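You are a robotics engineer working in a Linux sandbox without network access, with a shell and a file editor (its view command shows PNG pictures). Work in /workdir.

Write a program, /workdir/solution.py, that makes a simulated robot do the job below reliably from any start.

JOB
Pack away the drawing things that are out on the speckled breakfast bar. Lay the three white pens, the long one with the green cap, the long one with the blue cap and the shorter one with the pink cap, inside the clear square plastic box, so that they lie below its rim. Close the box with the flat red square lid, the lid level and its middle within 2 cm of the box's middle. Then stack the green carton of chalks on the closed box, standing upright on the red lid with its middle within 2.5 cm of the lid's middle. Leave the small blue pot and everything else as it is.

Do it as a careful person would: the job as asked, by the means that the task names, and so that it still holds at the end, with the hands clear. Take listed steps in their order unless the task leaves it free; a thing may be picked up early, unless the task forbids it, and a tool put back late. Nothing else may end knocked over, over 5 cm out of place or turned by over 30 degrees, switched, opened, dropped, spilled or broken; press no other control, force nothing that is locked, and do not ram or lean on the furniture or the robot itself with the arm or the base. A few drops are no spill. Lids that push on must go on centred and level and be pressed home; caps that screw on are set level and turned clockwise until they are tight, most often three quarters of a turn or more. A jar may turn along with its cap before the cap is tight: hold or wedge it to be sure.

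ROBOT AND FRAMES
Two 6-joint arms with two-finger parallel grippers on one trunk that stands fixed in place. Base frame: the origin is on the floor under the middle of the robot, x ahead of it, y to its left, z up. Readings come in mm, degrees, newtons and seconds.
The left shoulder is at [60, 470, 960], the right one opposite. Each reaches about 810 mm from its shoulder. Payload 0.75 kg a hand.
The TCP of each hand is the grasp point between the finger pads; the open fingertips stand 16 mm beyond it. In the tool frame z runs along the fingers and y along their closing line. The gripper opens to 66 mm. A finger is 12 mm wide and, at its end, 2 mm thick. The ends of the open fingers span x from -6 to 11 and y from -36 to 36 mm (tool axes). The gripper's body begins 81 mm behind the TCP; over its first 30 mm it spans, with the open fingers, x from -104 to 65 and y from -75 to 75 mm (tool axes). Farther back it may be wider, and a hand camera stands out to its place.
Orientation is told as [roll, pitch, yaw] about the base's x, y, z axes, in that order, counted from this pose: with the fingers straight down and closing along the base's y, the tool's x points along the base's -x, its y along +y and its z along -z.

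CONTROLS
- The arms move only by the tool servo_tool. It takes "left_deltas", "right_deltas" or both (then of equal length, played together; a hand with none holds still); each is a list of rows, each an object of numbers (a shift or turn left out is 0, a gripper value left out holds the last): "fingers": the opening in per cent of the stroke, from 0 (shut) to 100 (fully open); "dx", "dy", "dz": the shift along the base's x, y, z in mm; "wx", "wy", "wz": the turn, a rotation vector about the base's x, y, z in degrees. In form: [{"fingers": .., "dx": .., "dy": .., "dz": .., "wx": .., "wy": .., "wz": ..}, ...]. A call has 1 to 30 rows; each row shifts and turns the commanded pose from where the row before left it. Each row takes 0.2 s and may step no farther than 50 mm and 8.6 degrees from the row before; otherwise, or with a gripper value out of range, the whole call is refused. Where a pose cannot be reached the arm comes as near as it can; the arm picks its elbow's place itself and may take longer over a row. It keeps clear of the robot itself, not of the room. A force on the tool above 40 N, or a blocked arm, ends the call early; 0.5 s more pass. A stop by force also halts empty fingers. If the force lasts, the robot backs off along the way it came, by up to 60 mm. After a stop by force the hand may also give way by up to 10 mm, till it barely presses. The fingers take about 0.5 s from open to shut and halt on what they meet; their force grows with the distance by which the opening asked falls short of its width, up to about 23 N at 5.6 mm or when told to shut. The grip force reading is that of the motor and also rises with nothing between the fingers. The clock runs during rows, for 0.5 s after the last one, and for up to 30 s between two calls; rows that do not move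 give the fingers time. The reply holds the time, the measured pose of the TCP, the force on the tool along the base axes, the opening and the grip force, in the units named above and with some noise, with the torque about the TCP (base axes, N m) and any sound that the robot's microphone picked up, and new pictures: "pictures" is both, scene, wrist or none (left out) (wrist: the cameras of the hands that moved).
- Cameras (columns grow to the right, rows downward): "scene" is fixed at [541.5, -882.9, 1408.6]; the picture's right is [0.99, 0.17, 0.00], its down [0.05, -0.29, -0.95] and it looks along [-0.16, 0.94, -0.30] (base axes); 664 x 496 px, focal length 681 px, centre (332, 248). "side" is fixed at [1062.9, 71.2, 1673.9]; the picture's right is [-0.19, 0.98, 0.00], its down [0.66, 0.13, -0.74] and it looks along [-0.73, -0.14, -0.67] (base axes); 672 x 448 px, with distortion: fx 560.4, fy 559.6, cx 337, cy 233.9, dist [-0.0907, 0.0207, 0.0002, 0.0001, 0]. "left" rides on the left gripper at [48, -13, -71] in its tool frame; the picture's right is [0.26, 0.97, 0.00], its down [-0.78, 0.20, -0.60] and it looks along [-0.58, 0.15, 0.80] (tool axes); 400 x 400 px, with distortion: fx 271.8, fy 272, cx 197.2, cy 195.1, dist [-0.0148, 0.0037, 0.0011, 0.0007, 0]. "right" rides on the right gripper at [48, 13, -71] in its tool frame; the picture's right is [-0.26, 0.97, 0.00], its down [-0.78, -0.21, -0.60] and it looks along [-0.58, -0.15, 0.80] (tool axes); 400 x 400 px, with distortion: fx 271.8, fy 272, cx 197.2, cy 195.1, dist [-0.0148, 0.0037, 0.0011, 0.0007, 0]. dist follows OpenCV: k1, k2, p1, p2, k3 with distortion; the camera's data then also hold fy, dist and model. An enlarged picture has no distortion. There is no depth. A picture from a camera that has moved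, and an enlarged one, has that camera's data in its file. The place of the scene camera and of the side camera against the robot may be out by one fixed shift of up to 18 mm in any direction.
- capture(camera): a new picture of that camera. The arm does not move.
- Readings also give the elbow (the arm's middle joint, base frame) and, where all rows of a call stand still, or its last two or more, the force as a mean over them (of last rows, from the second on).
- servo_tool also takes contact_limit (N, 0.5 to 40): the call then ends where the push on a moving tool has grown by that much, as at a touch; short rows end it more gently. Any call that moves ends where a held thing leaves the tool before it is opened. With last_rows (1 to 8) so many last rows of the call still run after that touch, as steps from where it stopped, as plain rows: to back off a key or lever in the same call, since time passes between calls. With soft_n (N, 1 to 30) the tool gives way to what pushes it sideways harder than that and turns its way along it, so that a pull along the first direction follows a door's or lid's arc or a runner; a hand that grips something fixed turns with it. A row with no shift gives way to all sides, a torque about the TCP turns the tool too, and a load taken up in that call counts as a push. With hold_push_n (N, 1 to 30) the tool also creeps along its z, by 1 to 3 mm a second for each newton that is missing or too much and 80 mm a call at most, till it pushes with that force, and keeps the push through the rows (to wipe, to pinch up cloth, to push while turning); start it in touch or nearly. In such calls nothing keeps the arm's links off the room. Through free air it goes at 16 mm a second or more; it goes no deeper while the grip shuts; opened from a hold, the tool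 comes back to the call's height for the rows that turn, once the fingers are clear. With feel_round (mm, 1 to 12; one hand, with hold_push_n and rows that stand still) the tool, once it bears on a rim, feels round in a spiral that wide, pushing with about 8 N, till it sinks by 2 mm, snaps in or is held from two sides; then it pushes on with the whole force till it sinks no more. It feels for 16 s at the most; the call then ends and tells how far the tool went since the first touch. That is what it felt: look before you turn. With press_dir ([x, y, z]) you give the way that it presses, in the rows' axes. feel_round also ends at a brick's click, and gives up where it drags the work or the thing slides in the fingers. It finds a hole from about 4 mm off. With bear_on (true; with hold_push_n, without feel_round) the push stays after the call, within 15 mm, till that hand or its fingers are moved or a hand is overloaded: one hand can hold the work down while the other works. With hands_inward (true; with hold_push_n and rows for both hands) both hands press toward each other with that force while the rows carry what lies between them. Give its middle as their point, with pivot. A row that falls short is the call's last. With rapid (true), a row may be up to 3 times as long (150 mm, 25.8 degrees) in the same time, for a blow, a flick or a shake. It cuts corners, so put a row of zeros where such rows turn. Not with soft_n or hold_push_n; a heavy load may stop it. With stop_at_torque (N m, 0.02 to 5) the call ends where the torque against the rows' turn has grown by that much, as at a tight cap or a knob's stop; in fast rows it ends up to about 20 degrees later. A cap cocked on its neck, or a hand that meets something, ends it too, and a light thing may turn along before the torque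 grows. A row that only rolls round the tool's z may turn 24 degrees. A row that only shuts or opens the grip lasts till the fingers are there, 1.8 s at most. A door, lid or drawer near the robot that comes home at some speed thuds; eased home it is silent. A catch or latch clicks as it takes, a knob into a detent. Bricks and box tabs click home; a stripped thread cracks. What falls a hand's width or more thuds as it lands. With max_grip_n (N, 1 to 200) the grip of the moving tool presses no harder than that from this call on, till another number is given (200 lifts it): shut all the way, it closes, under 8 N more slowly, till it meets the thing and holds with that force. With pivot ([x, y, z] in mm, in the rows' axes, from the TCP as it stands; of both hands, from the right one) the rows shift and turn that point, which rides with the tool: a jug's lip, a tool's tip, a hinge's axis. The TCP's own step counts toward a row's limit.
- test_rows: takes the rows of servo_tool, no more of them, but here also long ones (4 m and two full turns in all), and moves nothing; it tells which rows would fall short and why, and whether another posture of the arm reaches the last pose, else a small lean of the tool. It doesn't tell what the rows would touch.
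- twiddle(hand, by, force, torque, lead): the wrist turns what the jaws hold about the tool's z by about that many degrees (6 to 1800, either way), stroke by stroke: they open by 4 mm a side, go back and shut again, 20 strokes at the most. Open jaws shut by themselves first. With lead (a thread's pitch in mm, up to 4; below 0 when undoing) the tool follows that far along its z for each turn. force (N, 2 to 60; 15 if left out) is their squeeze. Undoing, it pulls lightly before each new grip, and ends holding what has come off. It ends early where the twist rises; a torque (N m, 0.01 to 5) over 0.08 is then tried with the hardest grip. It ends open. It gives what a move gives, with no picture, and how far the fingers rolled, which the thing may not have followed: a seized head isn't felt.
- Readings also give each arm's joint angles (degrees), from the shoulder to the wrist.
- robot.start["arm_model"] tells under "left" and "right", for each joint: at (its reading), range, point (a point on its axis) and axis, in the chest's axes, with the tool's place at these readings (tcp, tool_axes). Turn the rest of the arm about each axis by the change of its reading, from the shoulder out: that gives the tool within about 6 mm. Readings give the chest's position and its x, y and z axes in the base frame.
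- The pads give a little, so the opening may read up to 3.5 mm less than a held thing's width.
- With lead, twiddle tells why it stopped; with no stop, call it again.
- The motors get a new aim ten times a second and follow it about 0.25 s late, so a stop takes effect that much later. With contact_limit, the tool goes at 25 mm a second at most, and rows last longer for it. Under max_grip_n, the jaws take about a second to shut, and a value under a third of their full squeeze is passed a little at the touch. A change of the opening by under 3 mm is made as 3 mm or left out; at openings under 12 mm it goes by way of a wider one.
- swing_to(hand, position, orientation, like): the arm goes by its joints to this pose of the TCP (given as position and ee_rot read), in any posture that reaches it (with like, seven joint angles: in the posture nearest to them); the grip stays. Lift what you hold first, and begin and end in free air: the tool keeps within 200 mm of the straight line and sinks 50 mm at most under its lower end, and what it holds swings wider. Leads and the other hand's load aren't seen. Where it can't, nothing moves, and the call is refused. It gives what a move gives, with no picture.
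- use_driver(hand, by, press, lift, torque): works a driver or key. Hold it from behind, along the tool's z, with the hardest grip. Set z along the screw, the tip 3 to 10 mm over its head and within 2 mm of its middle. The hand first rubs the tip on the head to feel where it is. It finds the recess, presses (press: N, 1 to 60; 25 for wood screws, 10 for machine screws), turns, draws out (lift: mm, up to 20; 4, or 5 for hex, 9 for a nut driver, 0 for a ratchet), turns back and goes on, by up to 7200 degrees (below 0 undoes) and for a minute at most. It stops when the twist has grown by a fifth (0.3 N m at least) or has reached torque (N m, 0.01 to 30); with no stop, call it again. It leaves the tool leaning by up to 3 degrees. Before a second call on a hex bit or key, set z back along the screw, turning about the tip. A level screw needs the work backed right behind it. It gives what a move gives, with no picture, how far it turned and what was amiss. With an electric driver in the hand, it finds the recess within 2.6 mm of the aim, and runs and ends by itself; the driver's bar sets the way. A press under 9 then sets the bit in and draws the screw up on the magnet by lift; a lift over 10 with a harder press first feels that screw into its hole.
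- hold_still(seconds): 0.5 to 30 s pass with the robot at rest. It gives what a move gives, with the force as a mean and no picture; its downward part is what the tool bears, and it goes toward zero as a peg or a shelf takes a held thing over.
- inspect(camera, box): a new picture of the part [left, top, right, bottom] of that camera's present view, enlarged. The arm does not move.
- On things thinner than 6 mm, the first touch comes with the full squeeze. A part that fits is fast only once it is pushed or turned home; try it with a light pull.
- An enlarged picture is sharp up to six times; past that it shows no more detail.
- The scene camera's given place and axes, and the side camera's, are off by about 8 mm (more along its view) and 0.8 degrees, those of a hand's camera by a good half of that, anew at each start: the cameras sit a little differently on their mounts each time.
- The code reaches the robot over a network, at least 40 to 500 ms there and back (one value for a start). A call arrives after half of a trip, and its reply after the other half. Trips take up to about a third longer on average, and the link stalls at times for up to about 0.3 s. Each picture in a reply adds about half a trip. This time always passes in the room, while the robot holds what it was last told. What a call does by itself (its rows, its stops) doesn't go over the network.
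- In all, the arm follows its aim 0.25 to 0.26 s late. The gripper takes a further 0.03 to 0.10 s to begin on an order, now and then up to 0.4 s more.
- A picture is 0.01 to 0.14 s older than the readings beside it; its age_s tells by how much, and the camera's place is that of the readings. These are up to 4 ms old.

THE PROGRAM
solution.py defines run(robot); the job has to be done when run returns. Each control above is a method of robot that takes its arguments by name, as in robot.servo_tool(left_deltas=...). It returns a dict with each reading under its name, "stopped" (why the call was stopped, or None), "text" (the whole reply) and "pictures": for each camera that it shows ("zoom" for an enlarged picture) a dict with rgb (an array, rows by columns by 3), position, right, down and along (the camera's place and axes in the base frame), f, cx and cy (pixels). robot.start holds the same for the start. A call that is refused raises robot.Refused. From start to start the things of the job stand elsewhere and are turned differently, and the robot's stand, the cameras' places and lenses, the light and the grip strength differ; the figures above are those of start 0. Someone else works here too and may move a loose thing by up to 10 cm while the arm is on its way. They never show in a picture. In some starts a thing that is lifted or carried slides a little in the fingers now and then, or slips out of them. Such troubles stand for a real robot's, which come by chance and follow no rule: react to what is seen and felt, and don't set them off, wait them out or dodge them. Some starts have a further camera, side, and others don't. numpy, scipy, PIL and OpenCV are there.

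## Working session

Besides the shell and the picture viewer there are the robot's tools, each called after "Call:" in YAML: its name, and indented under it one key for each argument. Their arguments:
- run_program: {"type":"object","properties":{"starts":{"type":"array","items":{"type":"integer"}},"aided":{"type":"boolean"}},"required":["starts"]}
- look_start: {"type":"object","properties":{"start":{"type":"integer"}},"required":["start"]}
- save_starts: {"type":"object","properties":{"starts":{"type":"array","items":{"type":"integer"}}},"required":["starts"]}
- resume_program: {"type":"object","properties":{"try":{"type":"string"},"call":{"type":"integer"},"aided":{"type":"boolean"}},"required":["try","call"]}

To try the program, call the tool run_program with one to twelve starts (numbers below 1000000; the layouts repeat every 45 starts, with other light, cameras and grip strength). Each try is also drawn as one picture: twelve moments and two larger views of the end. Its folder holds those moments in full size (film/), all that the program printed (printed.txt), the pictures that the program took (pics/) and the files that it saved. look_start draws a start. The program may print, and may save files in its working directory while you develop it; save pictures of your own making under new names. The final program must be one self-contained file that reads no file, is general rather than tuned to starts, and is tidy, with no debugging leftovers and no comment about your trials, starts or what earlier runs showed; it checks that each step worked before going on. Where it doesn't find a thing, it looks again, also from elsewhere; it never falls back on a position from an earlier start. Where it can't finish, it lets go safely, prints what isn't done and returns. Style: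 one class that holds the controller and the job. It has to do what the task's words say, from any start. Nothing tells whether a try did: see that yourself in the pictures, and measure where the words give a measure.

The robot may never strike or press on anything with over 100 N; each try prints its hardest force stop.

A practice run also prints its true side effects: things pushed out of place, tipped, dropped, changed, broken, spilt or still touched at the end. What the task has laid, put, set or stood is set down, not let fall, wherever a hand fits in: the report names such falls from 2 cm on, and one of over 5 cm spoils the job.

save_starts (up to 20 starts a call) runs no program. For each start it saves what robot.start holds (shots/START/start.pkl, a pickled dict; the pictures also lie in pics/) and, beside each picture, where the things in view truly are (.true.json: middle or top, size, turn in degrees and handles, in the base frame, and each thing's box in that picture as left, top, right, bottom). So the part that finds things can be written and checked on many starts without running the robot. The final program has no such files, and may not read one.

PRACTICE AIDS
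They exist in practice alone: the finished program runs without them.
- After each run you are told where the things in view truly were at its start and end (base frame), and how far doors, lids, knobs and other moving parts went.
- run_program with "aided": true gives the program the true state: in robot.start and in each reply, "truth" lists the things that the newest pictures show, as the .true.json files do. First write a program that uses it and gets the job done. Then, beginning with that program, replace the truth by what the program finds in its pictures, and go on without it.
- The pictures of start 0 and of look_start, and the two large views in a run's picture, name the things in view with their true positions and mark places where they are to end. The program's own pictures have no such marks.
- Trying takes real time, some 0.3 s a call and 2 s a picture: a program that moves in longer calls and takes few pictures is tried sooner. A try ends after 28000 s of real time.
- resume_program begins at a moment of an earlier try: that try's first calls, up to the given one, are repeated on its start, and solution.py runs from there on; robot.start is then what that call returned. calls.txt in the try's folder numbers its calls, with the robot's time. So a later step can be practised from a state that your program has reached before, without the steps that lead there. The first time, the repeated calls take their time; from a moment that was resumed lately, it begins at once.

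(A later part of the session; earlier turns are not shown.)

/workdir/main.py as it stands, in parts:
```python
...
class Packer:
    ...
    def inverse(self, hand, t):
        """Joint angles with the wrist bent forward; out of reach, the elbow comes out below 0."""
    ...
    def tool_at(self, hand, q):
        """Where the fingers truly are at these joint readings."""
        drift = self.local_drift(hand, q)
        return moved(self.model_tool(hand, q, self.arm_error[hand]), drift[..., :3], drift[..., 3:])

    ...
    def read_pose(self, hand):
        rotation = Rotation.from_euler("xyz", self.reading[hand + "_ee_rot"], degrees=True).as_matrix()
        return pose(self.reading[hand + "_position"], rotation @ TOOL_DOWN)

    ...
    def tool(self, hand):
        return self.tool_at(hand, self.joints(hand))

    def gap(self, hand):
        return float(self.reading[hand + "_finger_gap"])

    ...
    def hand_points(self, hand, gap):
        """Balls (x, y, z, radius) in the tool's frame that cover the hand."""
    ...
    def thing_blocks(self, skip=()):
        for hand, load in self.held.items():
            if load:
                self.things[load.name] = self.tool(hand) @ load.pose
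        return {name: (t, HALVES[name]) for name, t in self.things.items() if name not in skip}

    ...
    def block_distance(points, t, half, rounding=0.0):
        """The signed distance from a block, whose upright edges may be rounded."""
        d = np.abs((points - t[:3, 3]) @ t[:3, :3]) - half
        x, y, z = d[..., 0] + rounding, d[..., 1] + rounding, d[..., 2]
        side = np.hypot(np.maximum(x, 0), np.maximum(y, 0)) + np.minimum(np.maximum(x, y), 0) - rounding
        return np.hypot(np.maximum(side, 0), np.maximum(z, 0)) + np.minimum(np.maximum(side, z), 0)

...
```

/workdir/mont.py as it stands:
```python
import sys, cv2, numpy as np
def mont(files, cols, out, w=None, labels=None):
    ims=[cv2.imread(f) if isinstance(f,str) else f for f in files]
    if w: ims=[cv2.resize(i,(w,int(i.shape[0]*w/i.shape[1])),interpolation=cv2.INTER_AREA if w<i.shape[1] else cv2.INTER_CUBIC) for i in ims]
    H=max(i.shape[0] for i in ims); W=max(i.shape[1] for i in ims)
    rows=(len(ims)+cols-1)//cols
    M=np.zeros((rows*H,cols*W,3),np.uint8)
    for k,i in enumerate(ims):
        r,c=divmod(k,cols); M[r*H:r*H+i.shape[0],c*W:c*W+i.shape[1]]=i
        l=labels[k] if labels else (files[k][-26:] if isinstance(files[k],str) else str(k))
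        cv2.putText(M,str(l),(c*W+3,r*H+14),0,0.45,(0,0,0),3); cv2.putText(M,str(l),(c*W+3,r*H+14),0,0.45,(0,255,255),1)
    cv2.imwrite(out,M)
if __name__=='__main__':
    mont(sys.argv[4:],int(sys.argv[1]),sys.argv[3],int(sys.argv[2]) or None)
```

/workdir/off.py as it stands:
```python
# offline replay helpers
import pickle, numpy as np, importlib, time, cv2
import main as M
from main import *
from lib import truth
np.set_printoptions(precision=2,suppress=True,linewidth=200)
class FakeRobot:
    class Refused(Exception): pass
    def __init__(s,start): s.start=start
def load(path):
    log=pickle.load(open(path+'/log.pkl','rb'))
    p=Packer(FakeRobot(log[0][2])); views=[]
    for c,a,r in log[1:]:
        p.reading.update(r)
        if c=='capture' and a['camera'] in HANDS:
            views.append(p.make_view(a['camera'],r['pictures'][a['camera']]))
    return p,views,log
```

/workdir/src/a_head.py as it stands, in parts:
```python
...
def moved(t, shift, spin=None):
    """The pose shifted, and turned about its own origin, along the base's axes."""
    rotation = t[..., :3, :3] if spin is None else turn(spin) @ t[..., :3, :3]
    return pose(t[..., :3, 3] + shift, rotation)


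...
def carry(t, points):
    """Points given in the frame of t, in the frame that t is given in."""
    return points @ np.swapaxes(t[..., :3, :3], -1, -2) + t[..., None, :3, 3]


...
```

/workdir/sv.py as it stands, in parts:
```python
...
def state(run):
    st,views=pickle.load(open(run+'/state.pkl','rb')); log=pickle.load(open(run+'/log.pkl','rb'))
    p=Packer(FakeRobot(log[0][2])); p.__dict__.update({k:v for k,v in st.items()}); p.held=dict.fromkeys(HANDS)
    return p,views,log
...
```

Call:
run_program:
  starts: [0,2,12,23]
  aided: true

```text
start 0: the program ran to its end; ended at 163 s after 54 calls; force stops 0; side effects: felt pen is still touched; picture: runs/010_start0/film.png
truly, at the start (base frame, mm): green felt pen middle [362.0, 70.0, 916.0], turned 90.0 degrees; food box middle [398.0, 181.0, 945.0], turned 98.0 degrees; blue felt pen middle [362.0, 320.0, 916.0], turned 90.0 degrees; pink marker pen middle [550.0, 152.0, 917.0], turned 0.0 degrees; food box lid middle [450.0, -50.0, 966.0], turned 0.0 degrees; chalks box middle [655.0, 96.0, 1000.0], turned 0.0 degrees; dumpling press lever middle [430.0, -539.0, 1023.0], turned to 105.0 degrees (shut 0.0, open 105.0); dumpling press middle [430.0, -642.0, 935.0], turned 0.0 degrees; lettuce heart middle [564.0, -474.0, 942.0], turned 0.0 degrees; lettuce heart middle [571.0, -416.0, 940.0], turned 3.0 degrees; salad board middle [565.0, -440.0, 915.0], turned 0.0 degrees; snack pot middle [450.0, -50.0, 935.0], turned 0.0 degrees; filled dumpling wrapper middle [600.0, -605.0, 931.0], turned 0.0 degrees; blue-sprig dumpling plate middle [600.0, -640.0, 919.0], turned 86.0 degrees; filled dumpling wrapper middle [600.0, -675.0, 931.0], turned 0.0 degrees
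truly, at the end (base frame, mm): green felt pen middle [399.0, 182.0, 1057.0], turned 144.0 degrees; food box middle [428.0, 188.0, 945.0], turned 99.0 degrees; blue felt pen middle [362.0, 320.0, 916.0], turned 90.0 degrees; pink marker pen middle [550.0, 152.0, 917.0], turned 0.0 degrees; food box lid middle [450.0, -50.0, 966.0], turned 0.0 degrees; chalks box middle [655.0, 96.0, 1000.0], turned 0.0 degrees; snack pot middle [450.0, -50.0, 935.0], turned 0.0 degrees; bunch of chrysanthemums middle [740.0, -181.0, 1142.0], turned 0.0 degrees; tall glass vase middle [750.0, -190.0, 1027.0], turned 0.0 degrees
truly, parts that move: dumpling press lever turns from 0 (shut) to 105 (open) degrees: 105 at the start, 105 to 105 on the way, 105 at the end
Trouble: not seen where expected: box, pink.
Trouble: no camera can be brought to look there.
Trouble: no camera can be brought to look there.
Trouble: no camera can be brought to look there.
Trouble: no camera can be brought to look there.
Trouble: no camera can be brought to look there.
Trouble: no camera can be brought to look there.
Trouble: no camera can be brought to look there.
Trouble: no camera can be brought to look there.
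Trouble: no camera can be brought to look there.
Trouble: no camera can be brought to look there.
Trouble: no camera can be brought to look there.
Not done.

start 2: the program ran to its end; ended at 554 s after 238 calls; force stops 0; side effects: none; picture: runs/010_start2/film.png
truly, at the start (base frame, mm): green felt pen middle [312.0, -180.0, 916.0], turned 90.0 degrees; food box middle [333.0, -30.0, 945.0], turned -178.0 degrees; blue felt pen middle [312.0, 70.0, 916.0], turned 90.0 degrees; pink marker pen middle [500.0, -98.0, 917.0], turned 0.0 degrees; food box lid middle [400.0, -300.0, 966.0], turned 0.0 degrees; chalks box middle [690.0, -179.0, 1000.0], turned 0.0 degrees; snack pot middle [400.0, -300.0, 935.0], turned 0.0 degrees; bunch of chrysanthemums middle [690.0, -431.0, 1142.0], turned 0.0 degrees
truly, at the end (base frame, mm): green felt pen middle [333.0, -32.0, 920.0], turned 137.0 degrees; food box middle [333.0, -30.0, 945.0], turned -178.0 degrees; blue felt pen middle [331.0, -29.0, 933.0], turned 49.0 degrees; pink marker pen middle [319.0, -50.0, 933.0], turned 45.0 degrees; food box lid middle [333.0, -31.0, 981.0], turned 0.0 degrees; chalks box middle [332.0, -28.0, 1078.0], turned 0.0 degrees; snack pot middle [400.0, -300.0, 935.0], turned 0.0 degrees
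truly, parts that move: near bar stool seat turns from -180 (shut) to 180 (open) degrees: -0 at the start, -0 to -0 on the way, -0 at the end
Trouble: not seen where expected: lid.
Trouble: not seen where expected: lid.
Trouble: not seen where expected: box.
Trouble: the box was not found.
Trouble: not seen where expected: box.
The pens are in the box, the lid is on and the carton stands on it.

start 12: the program ran to its end; ended at 587 s after 239 calls; force stops 0; side effects: none; picture: runs/010_start12/film.png
truly, at the start (base frame, mm): green felt pen middle [362.0, -230.0, 916.0], turned 90.0 degrees; food box middle [451.0, -113.0, 945.0], turned -90.0 degrees; blue felt pen middle [362.0, 20.0, 916.0], turned 90.0 degrees; pink marker pen middle [550.0, -148.0, 917.0], turned 0.0 degrees; food box lid middle [450.0, -350.0, 966.0], turned 0.0 degrees; chalks box middle [521.0, -239.0, 1000.0], turned 0.0 degrees; snack pot middle [450.0, -350.0, 935.0], turned 0.0 degrees
truly, at the end (base frame, mm): green felt pen middle [409.0, -116.0, 920.0], turned 45.0 degrees; food box middle [413.0, -114.0, 945.0], turned -89.0 degrees; blue felt pen middle [415.0, -111.0, 933.0], turned 136.0 degrees; pink marker pen middle [437.0, -89.0, 940.0], turned 57.0 degrees; food box lid middle [450.0, -350.0, 966.0], turned 0.0 degrees; chalks box middle [521.0, -239.0, 1000.0], turned 0.0 degrees; snack pot middle [450.0, -350.0, 935.0], turned 0.0 degrees
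truly, parts that move: near bar stool seat turns from -180 (shut) to 180 (open) degrees: -0 at the start, -0 to -0 on the way, -0 at the end; dumpling press lever turns from 0 (shut) to 105 (open) degrees: 105 at the start, 105 to 105 on the way, 105 at the end
Trouble: not seen where expected: box.
Trouble: not seen where expected: box, lid.
Trouble: not seen where expected: box.
Trouble: not seen where expected: box.
Trouble: the box was not found.
Trouble: not seen where expected: box.
Trouble: not seen where expected: box.
Trouble: not seen where expected: box.
Trouble: the box was not found.
Trouble: not seen where expected: box.
Trouble: not seen where expected: box.
Trouble: not seen where expected: box.
Not done.

start 23: the program ran to its end; ended at 303 s after 132 calls; force stops 2, the hardest at 50 N; side effects: box lid is still touched; picture: runs/010_start23/film.png
truly, at the start (base frame, mm): green felt pen middle [312.0, 20.0, 916.0], turned 90.0 degrees; food box middle [332.0, 150.0, 945.0], turned -100.0 degrees; blue felt pen middle [312.0, 270.0, 916.0], turned 90.0 degrees; pink marker pen middle [500.0, 102.0, 917.0], turned 0.0 degrees; food box lid middle [400.0, -100.0, 966.0], turned 0.0 degrees; chalks box middle [584.0, 136.0, 1000.0], turned 0.0 degrees; dumpling press lever middle [380.0, -589.0, 1023.0], turned to 105.0 degrees (shut 0.0, open 105.0); lettuce heart middle [514.0, -524.0, 942.0], turned 0.0 degrees; lettuce heart middle [521.0, -466.0, 940.0], turned 3.0 degrees; salad board middle [515.0, -490.0, 915.0], turned 0.0 degrees; dumpling press middle [380.0, -692.0, 935.0], turned 0.0 degrees; filled dumpling wrapper middle [550.0, -655.0, 931.0], turned 0.0 degrees; blue-sprig dumpling plate middle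 [550.0, -690.0, 919.0], turned 86.0 degrees; snack pot middle [400.0, -100.0, 935.0], turned 0.0 degrees; filled dumpling wrapper middle [550.0, -725.0, 931.0], turned 0.0 degrees
truly, at the end (base frame, mm): green felt pen middle [333.0, 145.0, 920.0], turned 125.0 degrees; food box middle [333.0, 141.0, 945.0], turned -99.0 degrees; blue felt pen middle [329.0, 155.0, 932.0], turned 28.0 degrees; pink marker pen middle [344.0, 80.0, 921.0], turned -96.0 degrees; food box lid middle [401.0, -101.0, 1006.0], turned 0.0 degrees; chalks box middle [584.0, 136.0, 1000.0], turned 0.0 degrees; snack pot middle [400.0, -100.0, 935.0], turned 0.0 degrees; tall glass vase middle [700.0, -240.0, 1027.0], turned 0.0 degrees; lettuce heart middle [521.0, -466.0, 940.0], turned 3.0 degrees; salad board middle [515.0, -490.0, 915.0], turned 0.0 degrees
truly, parts that move: dumpling press lever turns from 0 (shut) to 105 (open) degrees: 105 at the start, 105 to 105 on the way, 105 at the end; near bar stool seat turns from -180 (shut) to 180 (open) degrees: -0 at the start, -0 to -0 on the way, -0 at the end
Trouble: the left arm was stopped on its way.
Trouble: not seen where expected: blue.
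Trouble: not seen where expected: box.
Trouble: the left arm was stopped on its way.
Trouble: the right arm has no free way.
Trouble: the right arm has no free way.
Trouble: the right arm has no free way.
Trouble: the right arm has no free way.
Trouble: the right arm has no free way.
Trouble: the right arm has no free way.
Trouble: the right arm has no free way.
Trouble: the right arm has no free way.
Not done.
```

```bash
cd /workdir; f(){ tail -n +24 runs/$1/dev.txt | grep -v -e settle -e '> review' -e '> cap_in' -e '> watch' | cut -c1-170; }; f 010_start0 | head -40; echo; f 010_start23 | head -150 | tail -n +12
```

```text
[37 t90 w205]  > pack_pen green
[37 t90 w205]   > plan_pen green
[37 t90 w206]   < plan_pen merit 9.9 left
[37 t90 w206]   > take
[39 t124 w255]    gap left 45 -> 45.0 0.1
[40 t132 w269]    > verify green left
[41 t132 w271]     snap left #16 True [ 0.8  0.5  0.1  0.  -0.1  0.1] q [  71   30   68  -34   90 -107]
[41 t132 w271]     < review True
[42 t134 w274]    gap left 27.0 -> 27.0 0.1
[47 t143 w289]    gap left 0 -> 11.7 23.1
[49 t150 w305]   > verify box left
[50 t150 w307]    snap left #17 False  q [ 51  19  63 -18 100 -74]
[50 t150 w307]    < review TROUBLE not seen where expected: box, pink
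[50 t150 w307]   < verify TROUBLE not seen where expected: box, pink
[50 t150 w307]  < pack_pen TROUBLE not seen where expected: box, pink
[50 t150 w307]  > search box
[52 t156 w319]   snap right #18 True [-0.7  0.6  0.6  0.1 -0.1 -0.1] q [38 26 64 61 72 23]
[52 t156 w319]   know box [432.2 184.4 945. ] yaw 99.4 tilt 0.0 [29.9  6.  -0.  -0.   0.   1. ]
[54 t162 w333]   snap right #19 True [-0.5  0.6  0.9  0.   0.1 -0.1] q [ 37  13  75  62  45 119]
[54 t162 w333]   know box [432.5 184.8 945. ] yaw 98.9 tilt 0.0 [ 0.3  0.4  0.  -0.  -0.  -0.4]
[54 t162 w333]  > search pink
[54 t162 w333]  < search TROUBLE no camera can be brought to look there
[54 t162 w333]  > search pink
[54 t162 w333]  < search TROUBLE no camera can be brought to look there
[54 t162 w333]  > search pink
[54 t162 w333]  < search TROUBLE no camera can be brought to look there
[54 t162 w333]  > search pink
[54 t162 w333]  < search TROUBLE no camera can be brought to look there
[54 t162 w333]  > search pink
[54 t162 w333]  < search TROUBLE no camera can be brought to look there
[54 t162 w333]  > search pink
[54 t162 w333]  < search TROUBLE no camera can be brought to look there
[54 t162 w333]  > search pink
[54 t162 w333]  < search TROUBLE no camera can be brought to look there
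[54 t162 w333]  > search pink
[54 t162 w333]  < search TROUBLE no camera can be brought to look there
[54 t162 w333]  > search pink
[54 t162 w334]  < search TROUBLE no camera can be brought to look there
[54 t162 w334]  > search pink
[54 t162 w334]  < search TROUBLE no camera can be brought to look there

[48 t130 w286]    < review True
[52 t139 w305]   gap left 22 -> 21.6 0.1
[54 t144 w312]   gap left 66.0 -> 65.9 0.0
[55 t144 w313]   snap left #18 True [-0.3 -0.1 -0.   0.   0.1 -0.1] q [55 12 76 -9 92 91]
[55 t144 w313]   < cap_in_box True
[55 t144 w313]   know green [330.4 149.1 919.5] yaw 34.5 tilt 0.0 [ 0.   0.  -4.7 -0.1  0.  -0. ]
[55 t144 w313]  > pack_pen blue
[55 t144 w313]   > plan_pen blue
[55 t144 w314]   < plan_pen merit 12.8 left
[55 t144 w314]   > take
[56 t149 w323]    > verify blue left
[57 t149 w324]     snap left #19 True [-0.7 -0.  -0.3 -0.   0.  -0.1] q [ 28  -4 111  13  76  25]
[57 t149 w324]     < review True
[58 t151 w327]    gap left 27.0 -> 26.9 0.0
[62 t157 w338]    !! [] stopped in row 3 (left hand): the force on the tool passed its limit at 50 N (the readings are from after the stop); the commanded pose is now the
[62 t157 w338]   < take TROUBLE the left arm was stopped on its way
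[62 t157 w338]  < pack_pen TROUBLE the left arm was stopped on its way
[62 t157 w338]  > pack_pen blue
[62 t157 w338]   > plan_pen blue
[62 t157 w339]   < plan_pen merit 12.8 left
[62 t157 w339]   > take
[63 t160 w345]    gap left 66.0 -> 64.6 0.0
[64 t161 w347]    > verify blue left
[65 t161 w348]     snap left #20 True [-0.5  0.  -0.  -0.   0.  -0.1] q [ 27  -4 111  12  76  25]
[65 t161 w348]     < review TROUBLE not seen where expected: blue
[65 t161 w348]    < verify TROUBLE not seen where expected: blue
[65 t161 w348]   < take TROUBLE not seen where expected: blue
[65 t161 w348]  < pack_pen TROUBLE not seen where expected: blue
[65 t161 w348]  > search blue
[67 t166 w357]   snap left #21 True [-0.   0.3 -0.  -0.   0.1 -0.1] q [ 16 -25 110  49  75  83]
[67 t166 w357]   < cap_in_box False
[69 t170 w364]   snap left #22 True [ 0.1  0.7 -0.3 -0.1  0.1 -0. ] q [ 36  10  43  30 111 110]
[69 t170 w364]   < cap_in_box False
[71 t175 w373]   snap left #23 True [-0.3  0.1 -0.5  0.   0.  -0. ] q [ 16  -1  76  12  89 156]
[71 t175 w374]   know blue [363.4 301.2 916.5] yaw -1.5 tilt 0.0 [52.  31.8 -0.  -0.   0.  -1.8]
[73 t179 w383]   snap left #24 True [-0.6  0.1  0.1  0.  -0.1 -0.1] q [ 30 -23 111  -1  61 161]
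[73 t179 w383]   know blue [363.  301.2 916.5] yaw -1.5 tilt 0.0 [-0.4 -0.  -0.   0.   0.  -0. ]
[73 t179 w383]  > pack_pen blue
[73 t179 w383]   > plan_pen blue
[73 t179 w385]   < plan_pen merit 14.1 left
[73 t179 w385]   > take
[74 t186 w398]    > verify blue left
[75 t186 w399]     snap left #25 True [-0.5  0.1 -0.5  0.   0.  -0.1] q [ 29   0 104  -1  77  29]
[75 t186 w399]     < review True
[76 t188 w402]    gap left 27.0 -> 26.6 0.2
[81 t196 w417]    gap left 0 -> 11.6 21.8
[83 t202 w435]   > verify box left
[84 t202 w437]    snap left #26 True [-0.3  0.   0.1 -0.   0.1 -0.2] q [49  4 85  0 79 -5]
[84 t202 w437]    < review TROUBLE not seen where expected: box
[84 t202 w437]   < verify TROUBLE not seen where expected: box
[84 t202 w437]  < pack_pen TROUBLE not seen where expected: box
[84 t202 w437]  > search box
[86 t209 w459]   snap right #27 True [-0.2  0.2  0.6 -0.1  0.   0.1] q [ 64 -10 104 -33  33 -94]
[86 t209 w459]   know box [331.3 141.3 945. ] yaw 80.6 tilt 0.0 [ 1.4 -7.8  0.  -0.   0.   1. ]
[88 t213 w472]   snap right #28 True [-0.4 -0.   0.2 -0.1  0.1  0.1] q [  53   10   78    5   50 -122]
[88 t213 w472]   know box [331.1 140.3 945. ] yaw 80.8 tilt 0.0 [-0.2 -1.   0.  -0.  -0.   0.3]
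[88 t213 w472]  > pack_pen blue
[89 t214 w478]   > verify box left
[90 t214 w480]    snap left #29 True [-0.3 -0.1 -0.1 -0.   0.  -0.1] q [50  5 84 -1 79 -2]
[90 t214 w480]    < review True
[94 t223 w502]   gap left 22 -> 21.6 0.1
[96 t228 w511]   gap left 66.0 -> 66.0 0.0
[97 t228 w512]   snap left #30 True [-0.  -0.   0.1 -0.1 -0.  -0.1] q [50  5 84 -1 79 -2]
[97 t228 w512]   < cap_in_box False
[97 t228 w512]  > search blue
[100 t238 w533]   snap left #31 True [ 0.4 -0.   0.4 -0.1  0.1 -0. ] q [ 60  13  64 -21 114 -48]
[100 t238 w533]   < cap_in_box True
[100 t238 w533]   know blue [331.2 141.1 919.5] yaw -54.1 tilt 0.0 [  0.    0.  -19.2  10.4   7.6  -0. ]
[100 t238 w533]  > pack_pen pink
[100 t238 w533]   > plan_pen pink
[100 t238 w534]   < plan_pen merit 7.8 left
[100 t238 w534]   > take
[102 t248 w552]    > verify pink left
[103 t248 w554]     snap left #32 True [-0.8  0.  -0.7 -0.   0.1 -0. ] q [ 46  46  33 -10  93 136]
[103 t248 w554]     < review True
[104 t249 w558]    gap left 27.0 -> 27.0 0.1
[105 t251 w561]    !! [] stopped in row 4 (left hand): the force on the tool passed its limit at 40 N (the readings are from after the stop); the commanded pose is now th
[105 t251 w561]   < take TROUBLE the left arm was stopped on its way
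[105 t251 w561]  < pack_pen TROUBLE the left arm was stopped on its way
[105 t251 w561]  > pack_pen pink
[105 t251 w561]   > plan_pen pink
[105 t251 w562]   < plan_pen merit 7.6 left
[105 t251 w562]   > take
[105 t251 w562]    > verify pink left
[106 t251 w566]     snap left #33 True [-0.8 -0.  -0.7  0.   0.1 -0. ] q [ 46  46  35 -10  91 136]
[106 t251 w566]     < review True
[111 t259 w582]    gap left 0 -> 12.6 21.9
[113 t265 w599]   > verify box left
[114 t265 w600]    snap left #34 True [-0.5  0.   0.1 -0.1  0.1 -0. ] q [45 11 77 18 83 84]
[114 t265 w600]    < review True
[119 t276 w625]   gap left 22 -> 22.6 0.1
[121 t281 w638]   gap left 66.0 -> 65.8 0.1
[122 t281 w639]   snap left #35 True [-0.5  0.3  0.2 -0.1  0.1 -0.1] q [45 11 77 18 84 84]
[122 t281 w639]   < cap_in_box True
[122 t281 w639]   know pink [345.2 120.1 920. ] yaw 35.6 tilt 0.0 [  0.    0.  -24.5  10.6 -14.2  -0.1]
[122 t281 w639]  > close_box
[122 t281 w639]   > lay_lid
[122 t281 w639]    > plan_lid
[122 t281 w639]    < plan_lid merit 14.3 right
[122 t281 w639]    > take
[124 t291 w661]     > verify lid right
[125 t291 w662]      snap right #36 True [-1.9  2.6  1.4  0.2  0.4  0.5] q [ 89  25 114 -91  85  50]
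[125 t291 w662]      < review True
[126 t293 w666]     gap right 32.0 -> 32.0 0.1
[131 t300 w683]     gap right 0 -> 12.2 22.6
[132 t303 w700]   < lay_lid TROUBLE the right arm has no free way
[132 t303 w700]  < close_box TROUBLE the right arm has no free way
[132 t303 w700]  > close_box
[132 t303 w700]   > lay_lid
[132 t303 w708]   < lay_lid TROUBLE the right arm has no free way
[132 t303 w708]  < close_box TROUBLE the right arm has no free way
[132 t303 w708]  > close_box
[132 t303 w708]   > lay_lid
[132 t303 w717]   < lay_lid TROUBLE the right arm has no free way
[132 t303 w717]  < close_box TROUBLE the right arm has no free way
[132 t303 w717]  > close_box
[132 t303 w717]   > lay_lid
[132 t303 w725]   < lay_lid TROUBLE the right arm has no free way
[132 t303 w725]  < close_box TROUBLE the right arm has no free way
[132 t303 w725]  > close_box
[132 t303 w725]   > lay_lid
[132 t303 w734]   < lay_lid TROUBLE the right arm has no free way
[132 t303 w734]  < close_box TROUBLE the right arm has no free way
[132 t303 w734]  > close_box
[132 t303 w734]   > lay_lid
[132 t303 w742]   < lay_lid TROUBLE the right arm has no free way
[132 t303 w742]  < close_box TROUBLE the right arm has no free way
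[132 t303 w742]  > close_box
[132 t303 w742]   > lay_lid
[132 t303 w750]   < lay_lid TROUBLE the right arm has no free way
[132 t303 w750]  < close_box TROUBLE the right arm has no free way
[132 t303 w750]  > close_box
[132 t303 w750]   > lay_lid
[132 t303 w759]   < lay_lid TROUBLE the right arm has no free way
[132 t303 w759]  < close_box TROUBLE the right arm has no free way
```

```bash
cd /workdir; cat > lg.py <<'E'
# usage: lg.py run from to   prints calls
import sys,pickle,numpy as np
np.set_printoptions(precision=1,suppress=True,linewidth=220)
log=pickle.load(open(sys.argv[1]+'/log.pkl','rb'))
last={}
for i,(c,a,r) in enumerate(log):
    ch=[]
    for t in r.get('truth') or []:
        if t['name'] in ('food box lid','chalks box','food box','green felt pen','blue felt pen','pink marker pen','snack pot'):
            v=(*t['centre'],t['yaw'],t.get('tilt'))
            if last.get(t['name'])!=v: ch.append((t['name'],v))
            last[t['name']]=v
    if not int(sys.argv[2])<=i<=int(sys.argv[3]): continue
    h=[k[:-7] for k in a if k.endswith('_deltas')]
    if h:
        h=h[0]; rows=a[h+'_deltas']; d=np.sum([[x.get(k,0) for k in ('dx','dy','dz','wx','wy','wz')] for x in rows],0)
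        print(i,'t%.0f'%r['time'],h,len(rows),d,'fing' if 'fingers' in rows[0] else '','pos',np.array(r[h+'_position']),np.array(r[h+'_ee_rot']),'F',np.array(r[h+'_wrist_force']),'gap',r[h+'_finger_gap'],(r['stopped'] or '')[:60],[l for l in r['text'].split('\n') if 'sound' in l or 'heard' in l],ch or '')
    else: print(i,c,a,ch or '')
E
python3 lg.py runs/010_start0 37 53; python3 lg.py runs/010_start23 55 66;python3 lg.py runs/010_start23 102 112; ls runs/010_start0/film; grep -n settle runs/010_start23/dev.txt | sed -n 5,9p
```

```text
37 capture {'camera': 'right'} 
38 t122 right 27 [-133.3 -300.2    7.3   75.    25.7 -119.9]  pos [ 215.5 -396.9 1166.6] [  0.  -10.4  25.2] F [7.8 5.7 7.3] gap 66.0  [] 
39 t124 left 2 [0. 0. 0. 0. 0. 0.] fing pos [ 214.2  398.5 1166.3] [  0.1 -10.7 -25.2] F [ 3.4 -0.7  5.2] gap 45.0  [] 
40 t132 left 29 [ 107.  -344.3 -180.1   66.9    1.8 -145.4]  pos [319.4  55.4 987. ] [-19.5  29.8 173.8] F [ 0.8 -1.8  6.2] gap 45.0  [] [('food box', (428.0, 188.0, 945.0, 99.0, 0))]
41 capture {'camera': 'left'} 
42 t134 left 2 [0. 0. 0. 0. 0. 0.] fing pos [319.5  54.9 985.4] [-19.6  29.9 173.5] F [ 1.1 -6.   5.9] gap 27.0  [] 
43 t137 left 9 [ 18.9  11.2 -44.1  -0.3  -0.3   0.7]  pos [336.   64.5 942.7] [-19.3  30.  174. ] F [ 0.7 -3.8  5.9] gap 27.0  [] 
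44 t139 left 4 [  4.8   2.7 -13.2   0.2  -0.1  -0.3]  pos [340.   66.7 931.5] [-19.3  30.2 173.9] F [ 0.4 -5.6  8.8] gap 26.5  [] 
45 t140 left 2 [ 0.8  0.5 -2.   0.4  0.2 -0.5]  pos [340.2  66.3 931.3] [-19.5  30.3 173.2] F [ -0.3 -15.1  15. ] gap 25.6  [] 
46 t141 left 2 [ 0.3  0.8 -1.5 -0.1  0.3  0.6]  pos [340.2  66.3 931.3] [-19.6  30.3 173.1] F [-2.8 -4.  12.7] gap 25.7  [] 
47 t143 left 2 [0. 0. 0. 0. 0. 0.] fing pos [341.8  66.9 929.3] [-19.5  30.1 173.3] F [-1.1 -4.6  9.4] gap 11.7  [] [('green felt pen', (364.0, 69.0, 918.0, 90.0, 90))]
48 t146 left 8 [-25.2 -12.7  76.3  -2.5  -0.7  -0.2]  pos [319.6  59.5 977.9] [-20.5  29.6 173.2] F [ 1.6  1.9 -9.8] gap 11.6  [] [('green felt pen', (342.0, 61.0, 967.0, 90.0, 90))]
49 t150 left 16 [ 66.1 112.2  85.3 -25.7   3.   54.5]  pos [ 387.5  164.7 1071.9] [   3.2   17.8 -121.3] F [ 16.  -20.5   9.1] gap 11.6  [] [('green felt pen', (399.0, 180.0, 1056.0, 144.0, 77))]
50 capture {'camera': 'left'} [('green felt pen', (399.0, 181.0, 1056.0, 144.0, 77))]
51 t156 right 17 [178.7 395.1 -46.2  52.6  43.1  -6.6]  pos [ 391.    -5.5 1114.3] [62.3 12.  11.1] F [-12.2 -11.7  -3.4] gap 66.0  [] 
52 capture {'camera': 'right'} 
53 t162 right 20 [ 42.9 -31.3  87.4   8.8  76.9 -59.3]  pos [ 441.   -28.9 1186.2] [ -20.2   70.5 -123.2] F [17.3 11.4  4.5] gap 66.0  [] [('green felt pen', (399.0, 182.0, 1057.0, 144.0, 77))]
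55 capture {'camera': 'left'} 
56 t149 left 14 [ -1.5 137.5 -76.7 -14.7  13.1 -35.5]  pos [322.3 284.8 981.6] [-10.1   7.6  -0.1] F [13.9 -7.7  3.8] gap 65.9  [] 
57 capture {'camera': 'left'} 
58 t151 left 2 [0. 0. 0. 0. 0. 0.] fing pos [322.2 285.  981.6] [-10.1   7.6  -0.1] F [ 6.8 -4.4 -2.6] gap 26.9  [] 
59 t153 left 8 [ -4.  -10.5 -51.4   0.5   1.4  -0.4]  pos [318.4 274.8 940.9] [-10.5   7.4  -0.4] F [2.4 0.2 8. ] gap 26.9  [] [('blue felt pen', (363.0, 287.0, 916.0, 90.0, 90))]
60 t154 left 2 [ 1.3  2.8 -1.5  0.1  0.1  0.4]  pos [318.  274.8 939.9] [-10.5   7.4  -0.5] F [ 0.8 -2.9  9.4] gap 26.6  [] 
61 t156 left 4 [ -1.1  -1.1 -13.2   0.1   0.1   0.1]  pos [320.2 273.  939.1] [-11.6   6.7   0.1] F [ 5.6 -0.4 35.9] gap 26.4  [] [('blue felt pen', (365.0, 285.0, 916.0, 90.0, 90))]
62 t157 left 3 [ -3.1   1.3 -12.6   1.3   0.7  -0.8]  pos [320.5 272.3 939.8] [-11.8   6.4   0.3] F [-2.7  0.5  2. ] gap 26.5 stopped in row 3 (left hand): the force on the tool passed i [] [('blue felt pen', (365.0, 285.0, 916.0, 91.0, 90))]
63 t160 left 2 [0. 0. 0. 0. 0. 0.] fing pos [321.4 268.3 944.5] [-12.7   6.1   0.3] F [ 1.6 -3.1  6.5] gap 64.6  [] [('green felt pen', (333.0, 145.0, 920.0, 126.0, 90)), ('food box', (333.0, 141.0, 945.0, -99.0, 0)), ('blue felt pen', (366.0, 298.0, 916.0, 90.0, 90))]
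64 t161 left 3 [ 2.6 16.3 47.7  2.   0.5 -0.3]  pos [321.4 289.2 978. ] [-9.   8.4  0.3] F [ 0.2 -1.  -9.6] gap 65.6  [] [('blue felt pen', (364.0, 302.0, 916.0, 89.0, 90))]
65 capture {'camera': 'left'} 
66 t166 left 17 [-31.5 -37.7 174.  -42.4  23.   62.3]  pos [ 297.6  249.4 1156.8] [-28.8  45.4  59.1] F [10.3 -2.1  3.4] gap 65.6  [] 
102 t248 left 5 [ 18.   -4.1 -14.3  -6.   -0.9  17.8]  pos [488.8  76.2 986.9] [-13.1  -1.   90.9] F [-21.1  21.5  -7.5] gap 66.0  [] 
103 capture {'camera': 'left'} 
104 t249 left 2 [0. 0. 0. 0. 0. 0.] fing pos [490.1  74.4 987.1] [-13.1  -0.7  91.1] F [-3.   1.6  1.8] gap 27.0  [] 
105 t251 left 8 [  5.    3.  -39.9   0.3   0.   -0.1]  pos [489.8  76.7 974.7] [-12.5  -1.2  91. ] F [-3.1  3.5 -0.8] gap 27.0 stopped in row 4 (left hand): the force on the tool passed i [] 
106 capture {'camera': 'left'} 
107 t254 left 4 [  8.    0.7 -45.9   0.8   0.4   0.3]  pos [497.6  76.1 938.6] [-12.8  -1.2  91.1] F [-4.   3.9  3.5] gap 27.0  [] 
108 t255 left 2 [-2.4 -0.4 23.5 -1.6 -1.5 -0.3]  pos [496.4  77.2 934.9] [-12.4  -1.6  91.1] F [ 7.8 -7.3 -4.7] gap 27.0  [] 
109 t256 left 2 [-1.3 -1.3  5.1 -0.4 -0.4 -0.3]  pos [495.5  76.5 939.9] [-12.5  -1.1  90.9] F [ 23.7 -24.7   3.8] gap 27.0  [] 
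110 t258 left 4 [  3.1   0.7 -37.8   1.8   1.4   0.2]  pos [497.5  76.5 928.3] [-13.1  -1.1  90.9] F [-0.4  0.2  6.9] gap 27.0  [] 
111 t259 left 2 [0. 0. 0. 0. 0. 0.] fing pos [497.5  76.9 927.2] [-13.   -1.2  90.9] F [ 5.5 -6.1  7.5] gap 12.6  [] [('pink marker pen', (499.0, 103.0, 918.0, 0.0, 90))]
112 t261 left 9 [-10.8  -1.8  63.5  -0.2  -0.2  -0.2]  pos [487.6  75.8 987.7] [-13.   -1.1  91. ] F [-24.2  25.2 -11.2] gap 12.5  [] [('pink marker pen', (489.0, 102.0, 979.0, 0.0, 90))]
00_0s.png
01_15s.png
02_23s.png
03_43s.png
04_50s.png
05_65s.png
06_72s.png
07_89s.png
08_122s.png
09_139s.png
10_150s.png
11_163s.png
57:[60 t154 w333]    settle left [ 0.3  1.5 -1.5  0.1  0.1  0.1] -> [ 0.7  1.5 -0.5  0.1  0.1  0.2] 1
93:[78 t192 w408]    settle left [ 0.4  1.3  1.8  0.1  0.1 -0.1] -> [ 0.4 -1.5  0.3 -0.2 -0.4  0.1] 1
94:[80 t194 w413]    settle left [-0.4  0.6 -2.8  0.1  0.  -0. ] -> [-0.3  0.4  0.5  0.1  0.  -0. ] 1
112:[91 t218 w489]   settle left [ 0.7  0.6  1.4 -0.1  0.1  0.1] -> [ 0.7  0.6  1.4 -0.1  0.1  0.1] 0
113:[92 t220 w495]   settle left [-0.9  0.7 -1.4  0.   0.2 -0.1] -> [-0.9  0.7 -1.4  0.   0.2 -0.1] 0
```

View /workdir/runs/010_start0/film.png

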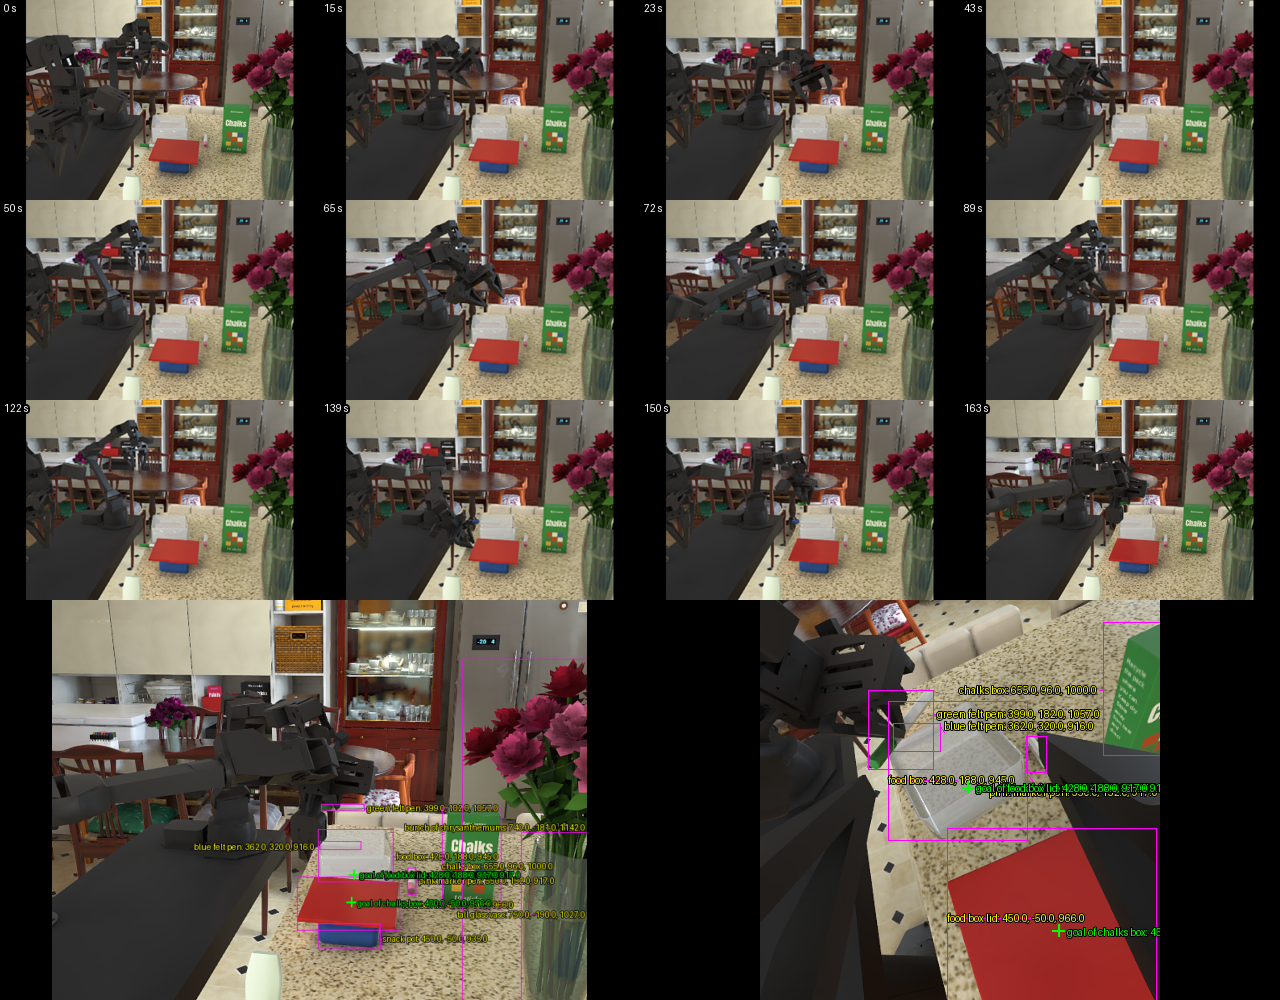

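```bash
cd /workdir; cat > t_path.py <<'E'
from sv import *
p,views,log=state(sys.argv[1]); i=int(sys.argv[2]); p.things=dict(views[int(sys.argv[3])][2])
c,a,r=log[i]; hand=[k[:-7] for k in a if k.endswith('_deltas')][0]
p.reading.update(log[i-1][2]); t=p.read_pose(hand)
for row in a[hand+'_deltas']:
    t=moved(t,[row.get(k,0) for k in ('dx','dy','dz')],[row.get(k,0) for k in ('wx','wy','wz')])
    q=p.inverse(hand,t); tool=p.tool_at(hand,q); b=p.hand_points(hand,p.gap(hand)); w=carry(tool,b[:,:3])
    d={n:(p.block_distance(w,*blk)-b[:,3]) for n,blk in p.thing_blocks().items()}
    n=min(d,key=lambda n:d[n].min()); k=d[n].argmin()
    print(np.round(tool[:3,3]),np.round(q),n,'%.0f'%d[n][k],b[k],np.round(w[k]),'box %.0f'%d['box'].min())
E
python3 t_path.py runs/010_start0 40 16 | tail -16
```

```text
[ 331.  236. 1130.] [ 51.  -2.  81. -19.  99. -55.] box 129 [ -2.  -24.5  16.    0. ] [ 312.  245. 1109.] box 129
[ 335.  222. 1122.] [ 53.   0.  80. -20.  98. -59.] box 122 [ -2.  -24.5  16.    0. ] [ 316.  233. 1102.] box 122
[ 338.  207. 1114.] [ 54.   3.  79. -21.  98. -63.] box 115 [ -2.  -24.5  16.    0. ] [ 320.  220. 1095.] box 115
[ 340.  192. 1106.] [ 56.   5.  78. -23.  97. -68.] box 107 [ -2.  -24.5  16.    0. ] [ 324.  208. 1087.] box 107
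[ 341.  177. 1097.] [ 58.   7.  76. -24.  97. -72.] box 99 [ -2.  -24.5  16.    0. ] [ 327.  195. 1079.] box 99
[ 342.  162. 1088.] [ 59.  10.  75. -25.  96. -76.] box 91 [ -2.  -24.5  16.    0. ] [ 330.  182. 1071.] box 91
[ 342.  147. 1079.] [ 61.  12.  74. -26.  95. -80.] box 83 [ -2.  -24.5  16.    0. ] [ 331.  169. 1063.] box 83
[ 341.  132. 1069.] [ 62.  15.  73. -28.  95. -84.] box 74 [-2.  24.5 16.   0. ] [ 358.  114. 1054.] box 74
[ 339.  117. 1059.] [ 64.  17.  72. -29.  94. -88.] box 63 [-2.  24.5 16.   0. ] [ 355.   98. 1043.] box 63
[ 336.  102. 1048.] [ 66.  19.  71. -30.  94. -92.] box 52 [-2.  22.5 16.   0. ] [ 350.   85. 1031.] box 52
[ 333.   88. 1037.] [ 67.  22.  69. -31.  93. -96.] box 46 [ -2.  -22.5  16.    0. ] [ 332.  113. 1026.] box 46
[ 329.   74. 1026.] [  69.   24.   68.  -33.   92. -100.] box 37 [ -2.  -22.5  16.    0. ] [ 331.   99. 1016.] box 37
[ 324.   60. 1015.] [  71.   27.   67.  -34.   92. -104.] box 29 [ -2.  -22.5  16.    0. ] [ 328.   85. 1006.] box 29
[323.  54. 995.] [  71.   28.   69.  -35.   90. -106.] box 17 [  3.  -24.5  16.    0. ] [333.  81. 990.] box 17
[323.  50. 984.] [  71.   29.   69.  -35.   88. -107.] box 17 [  3.  -24.5  16.    0. ] [334.  77. 980.] box 17
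[323.  50. 984.] [  71.   29.   69.  -35.   88. -107.] box 17 [  3.  -24.5  16.    0. ] [334.  77. 980.] box 17
```

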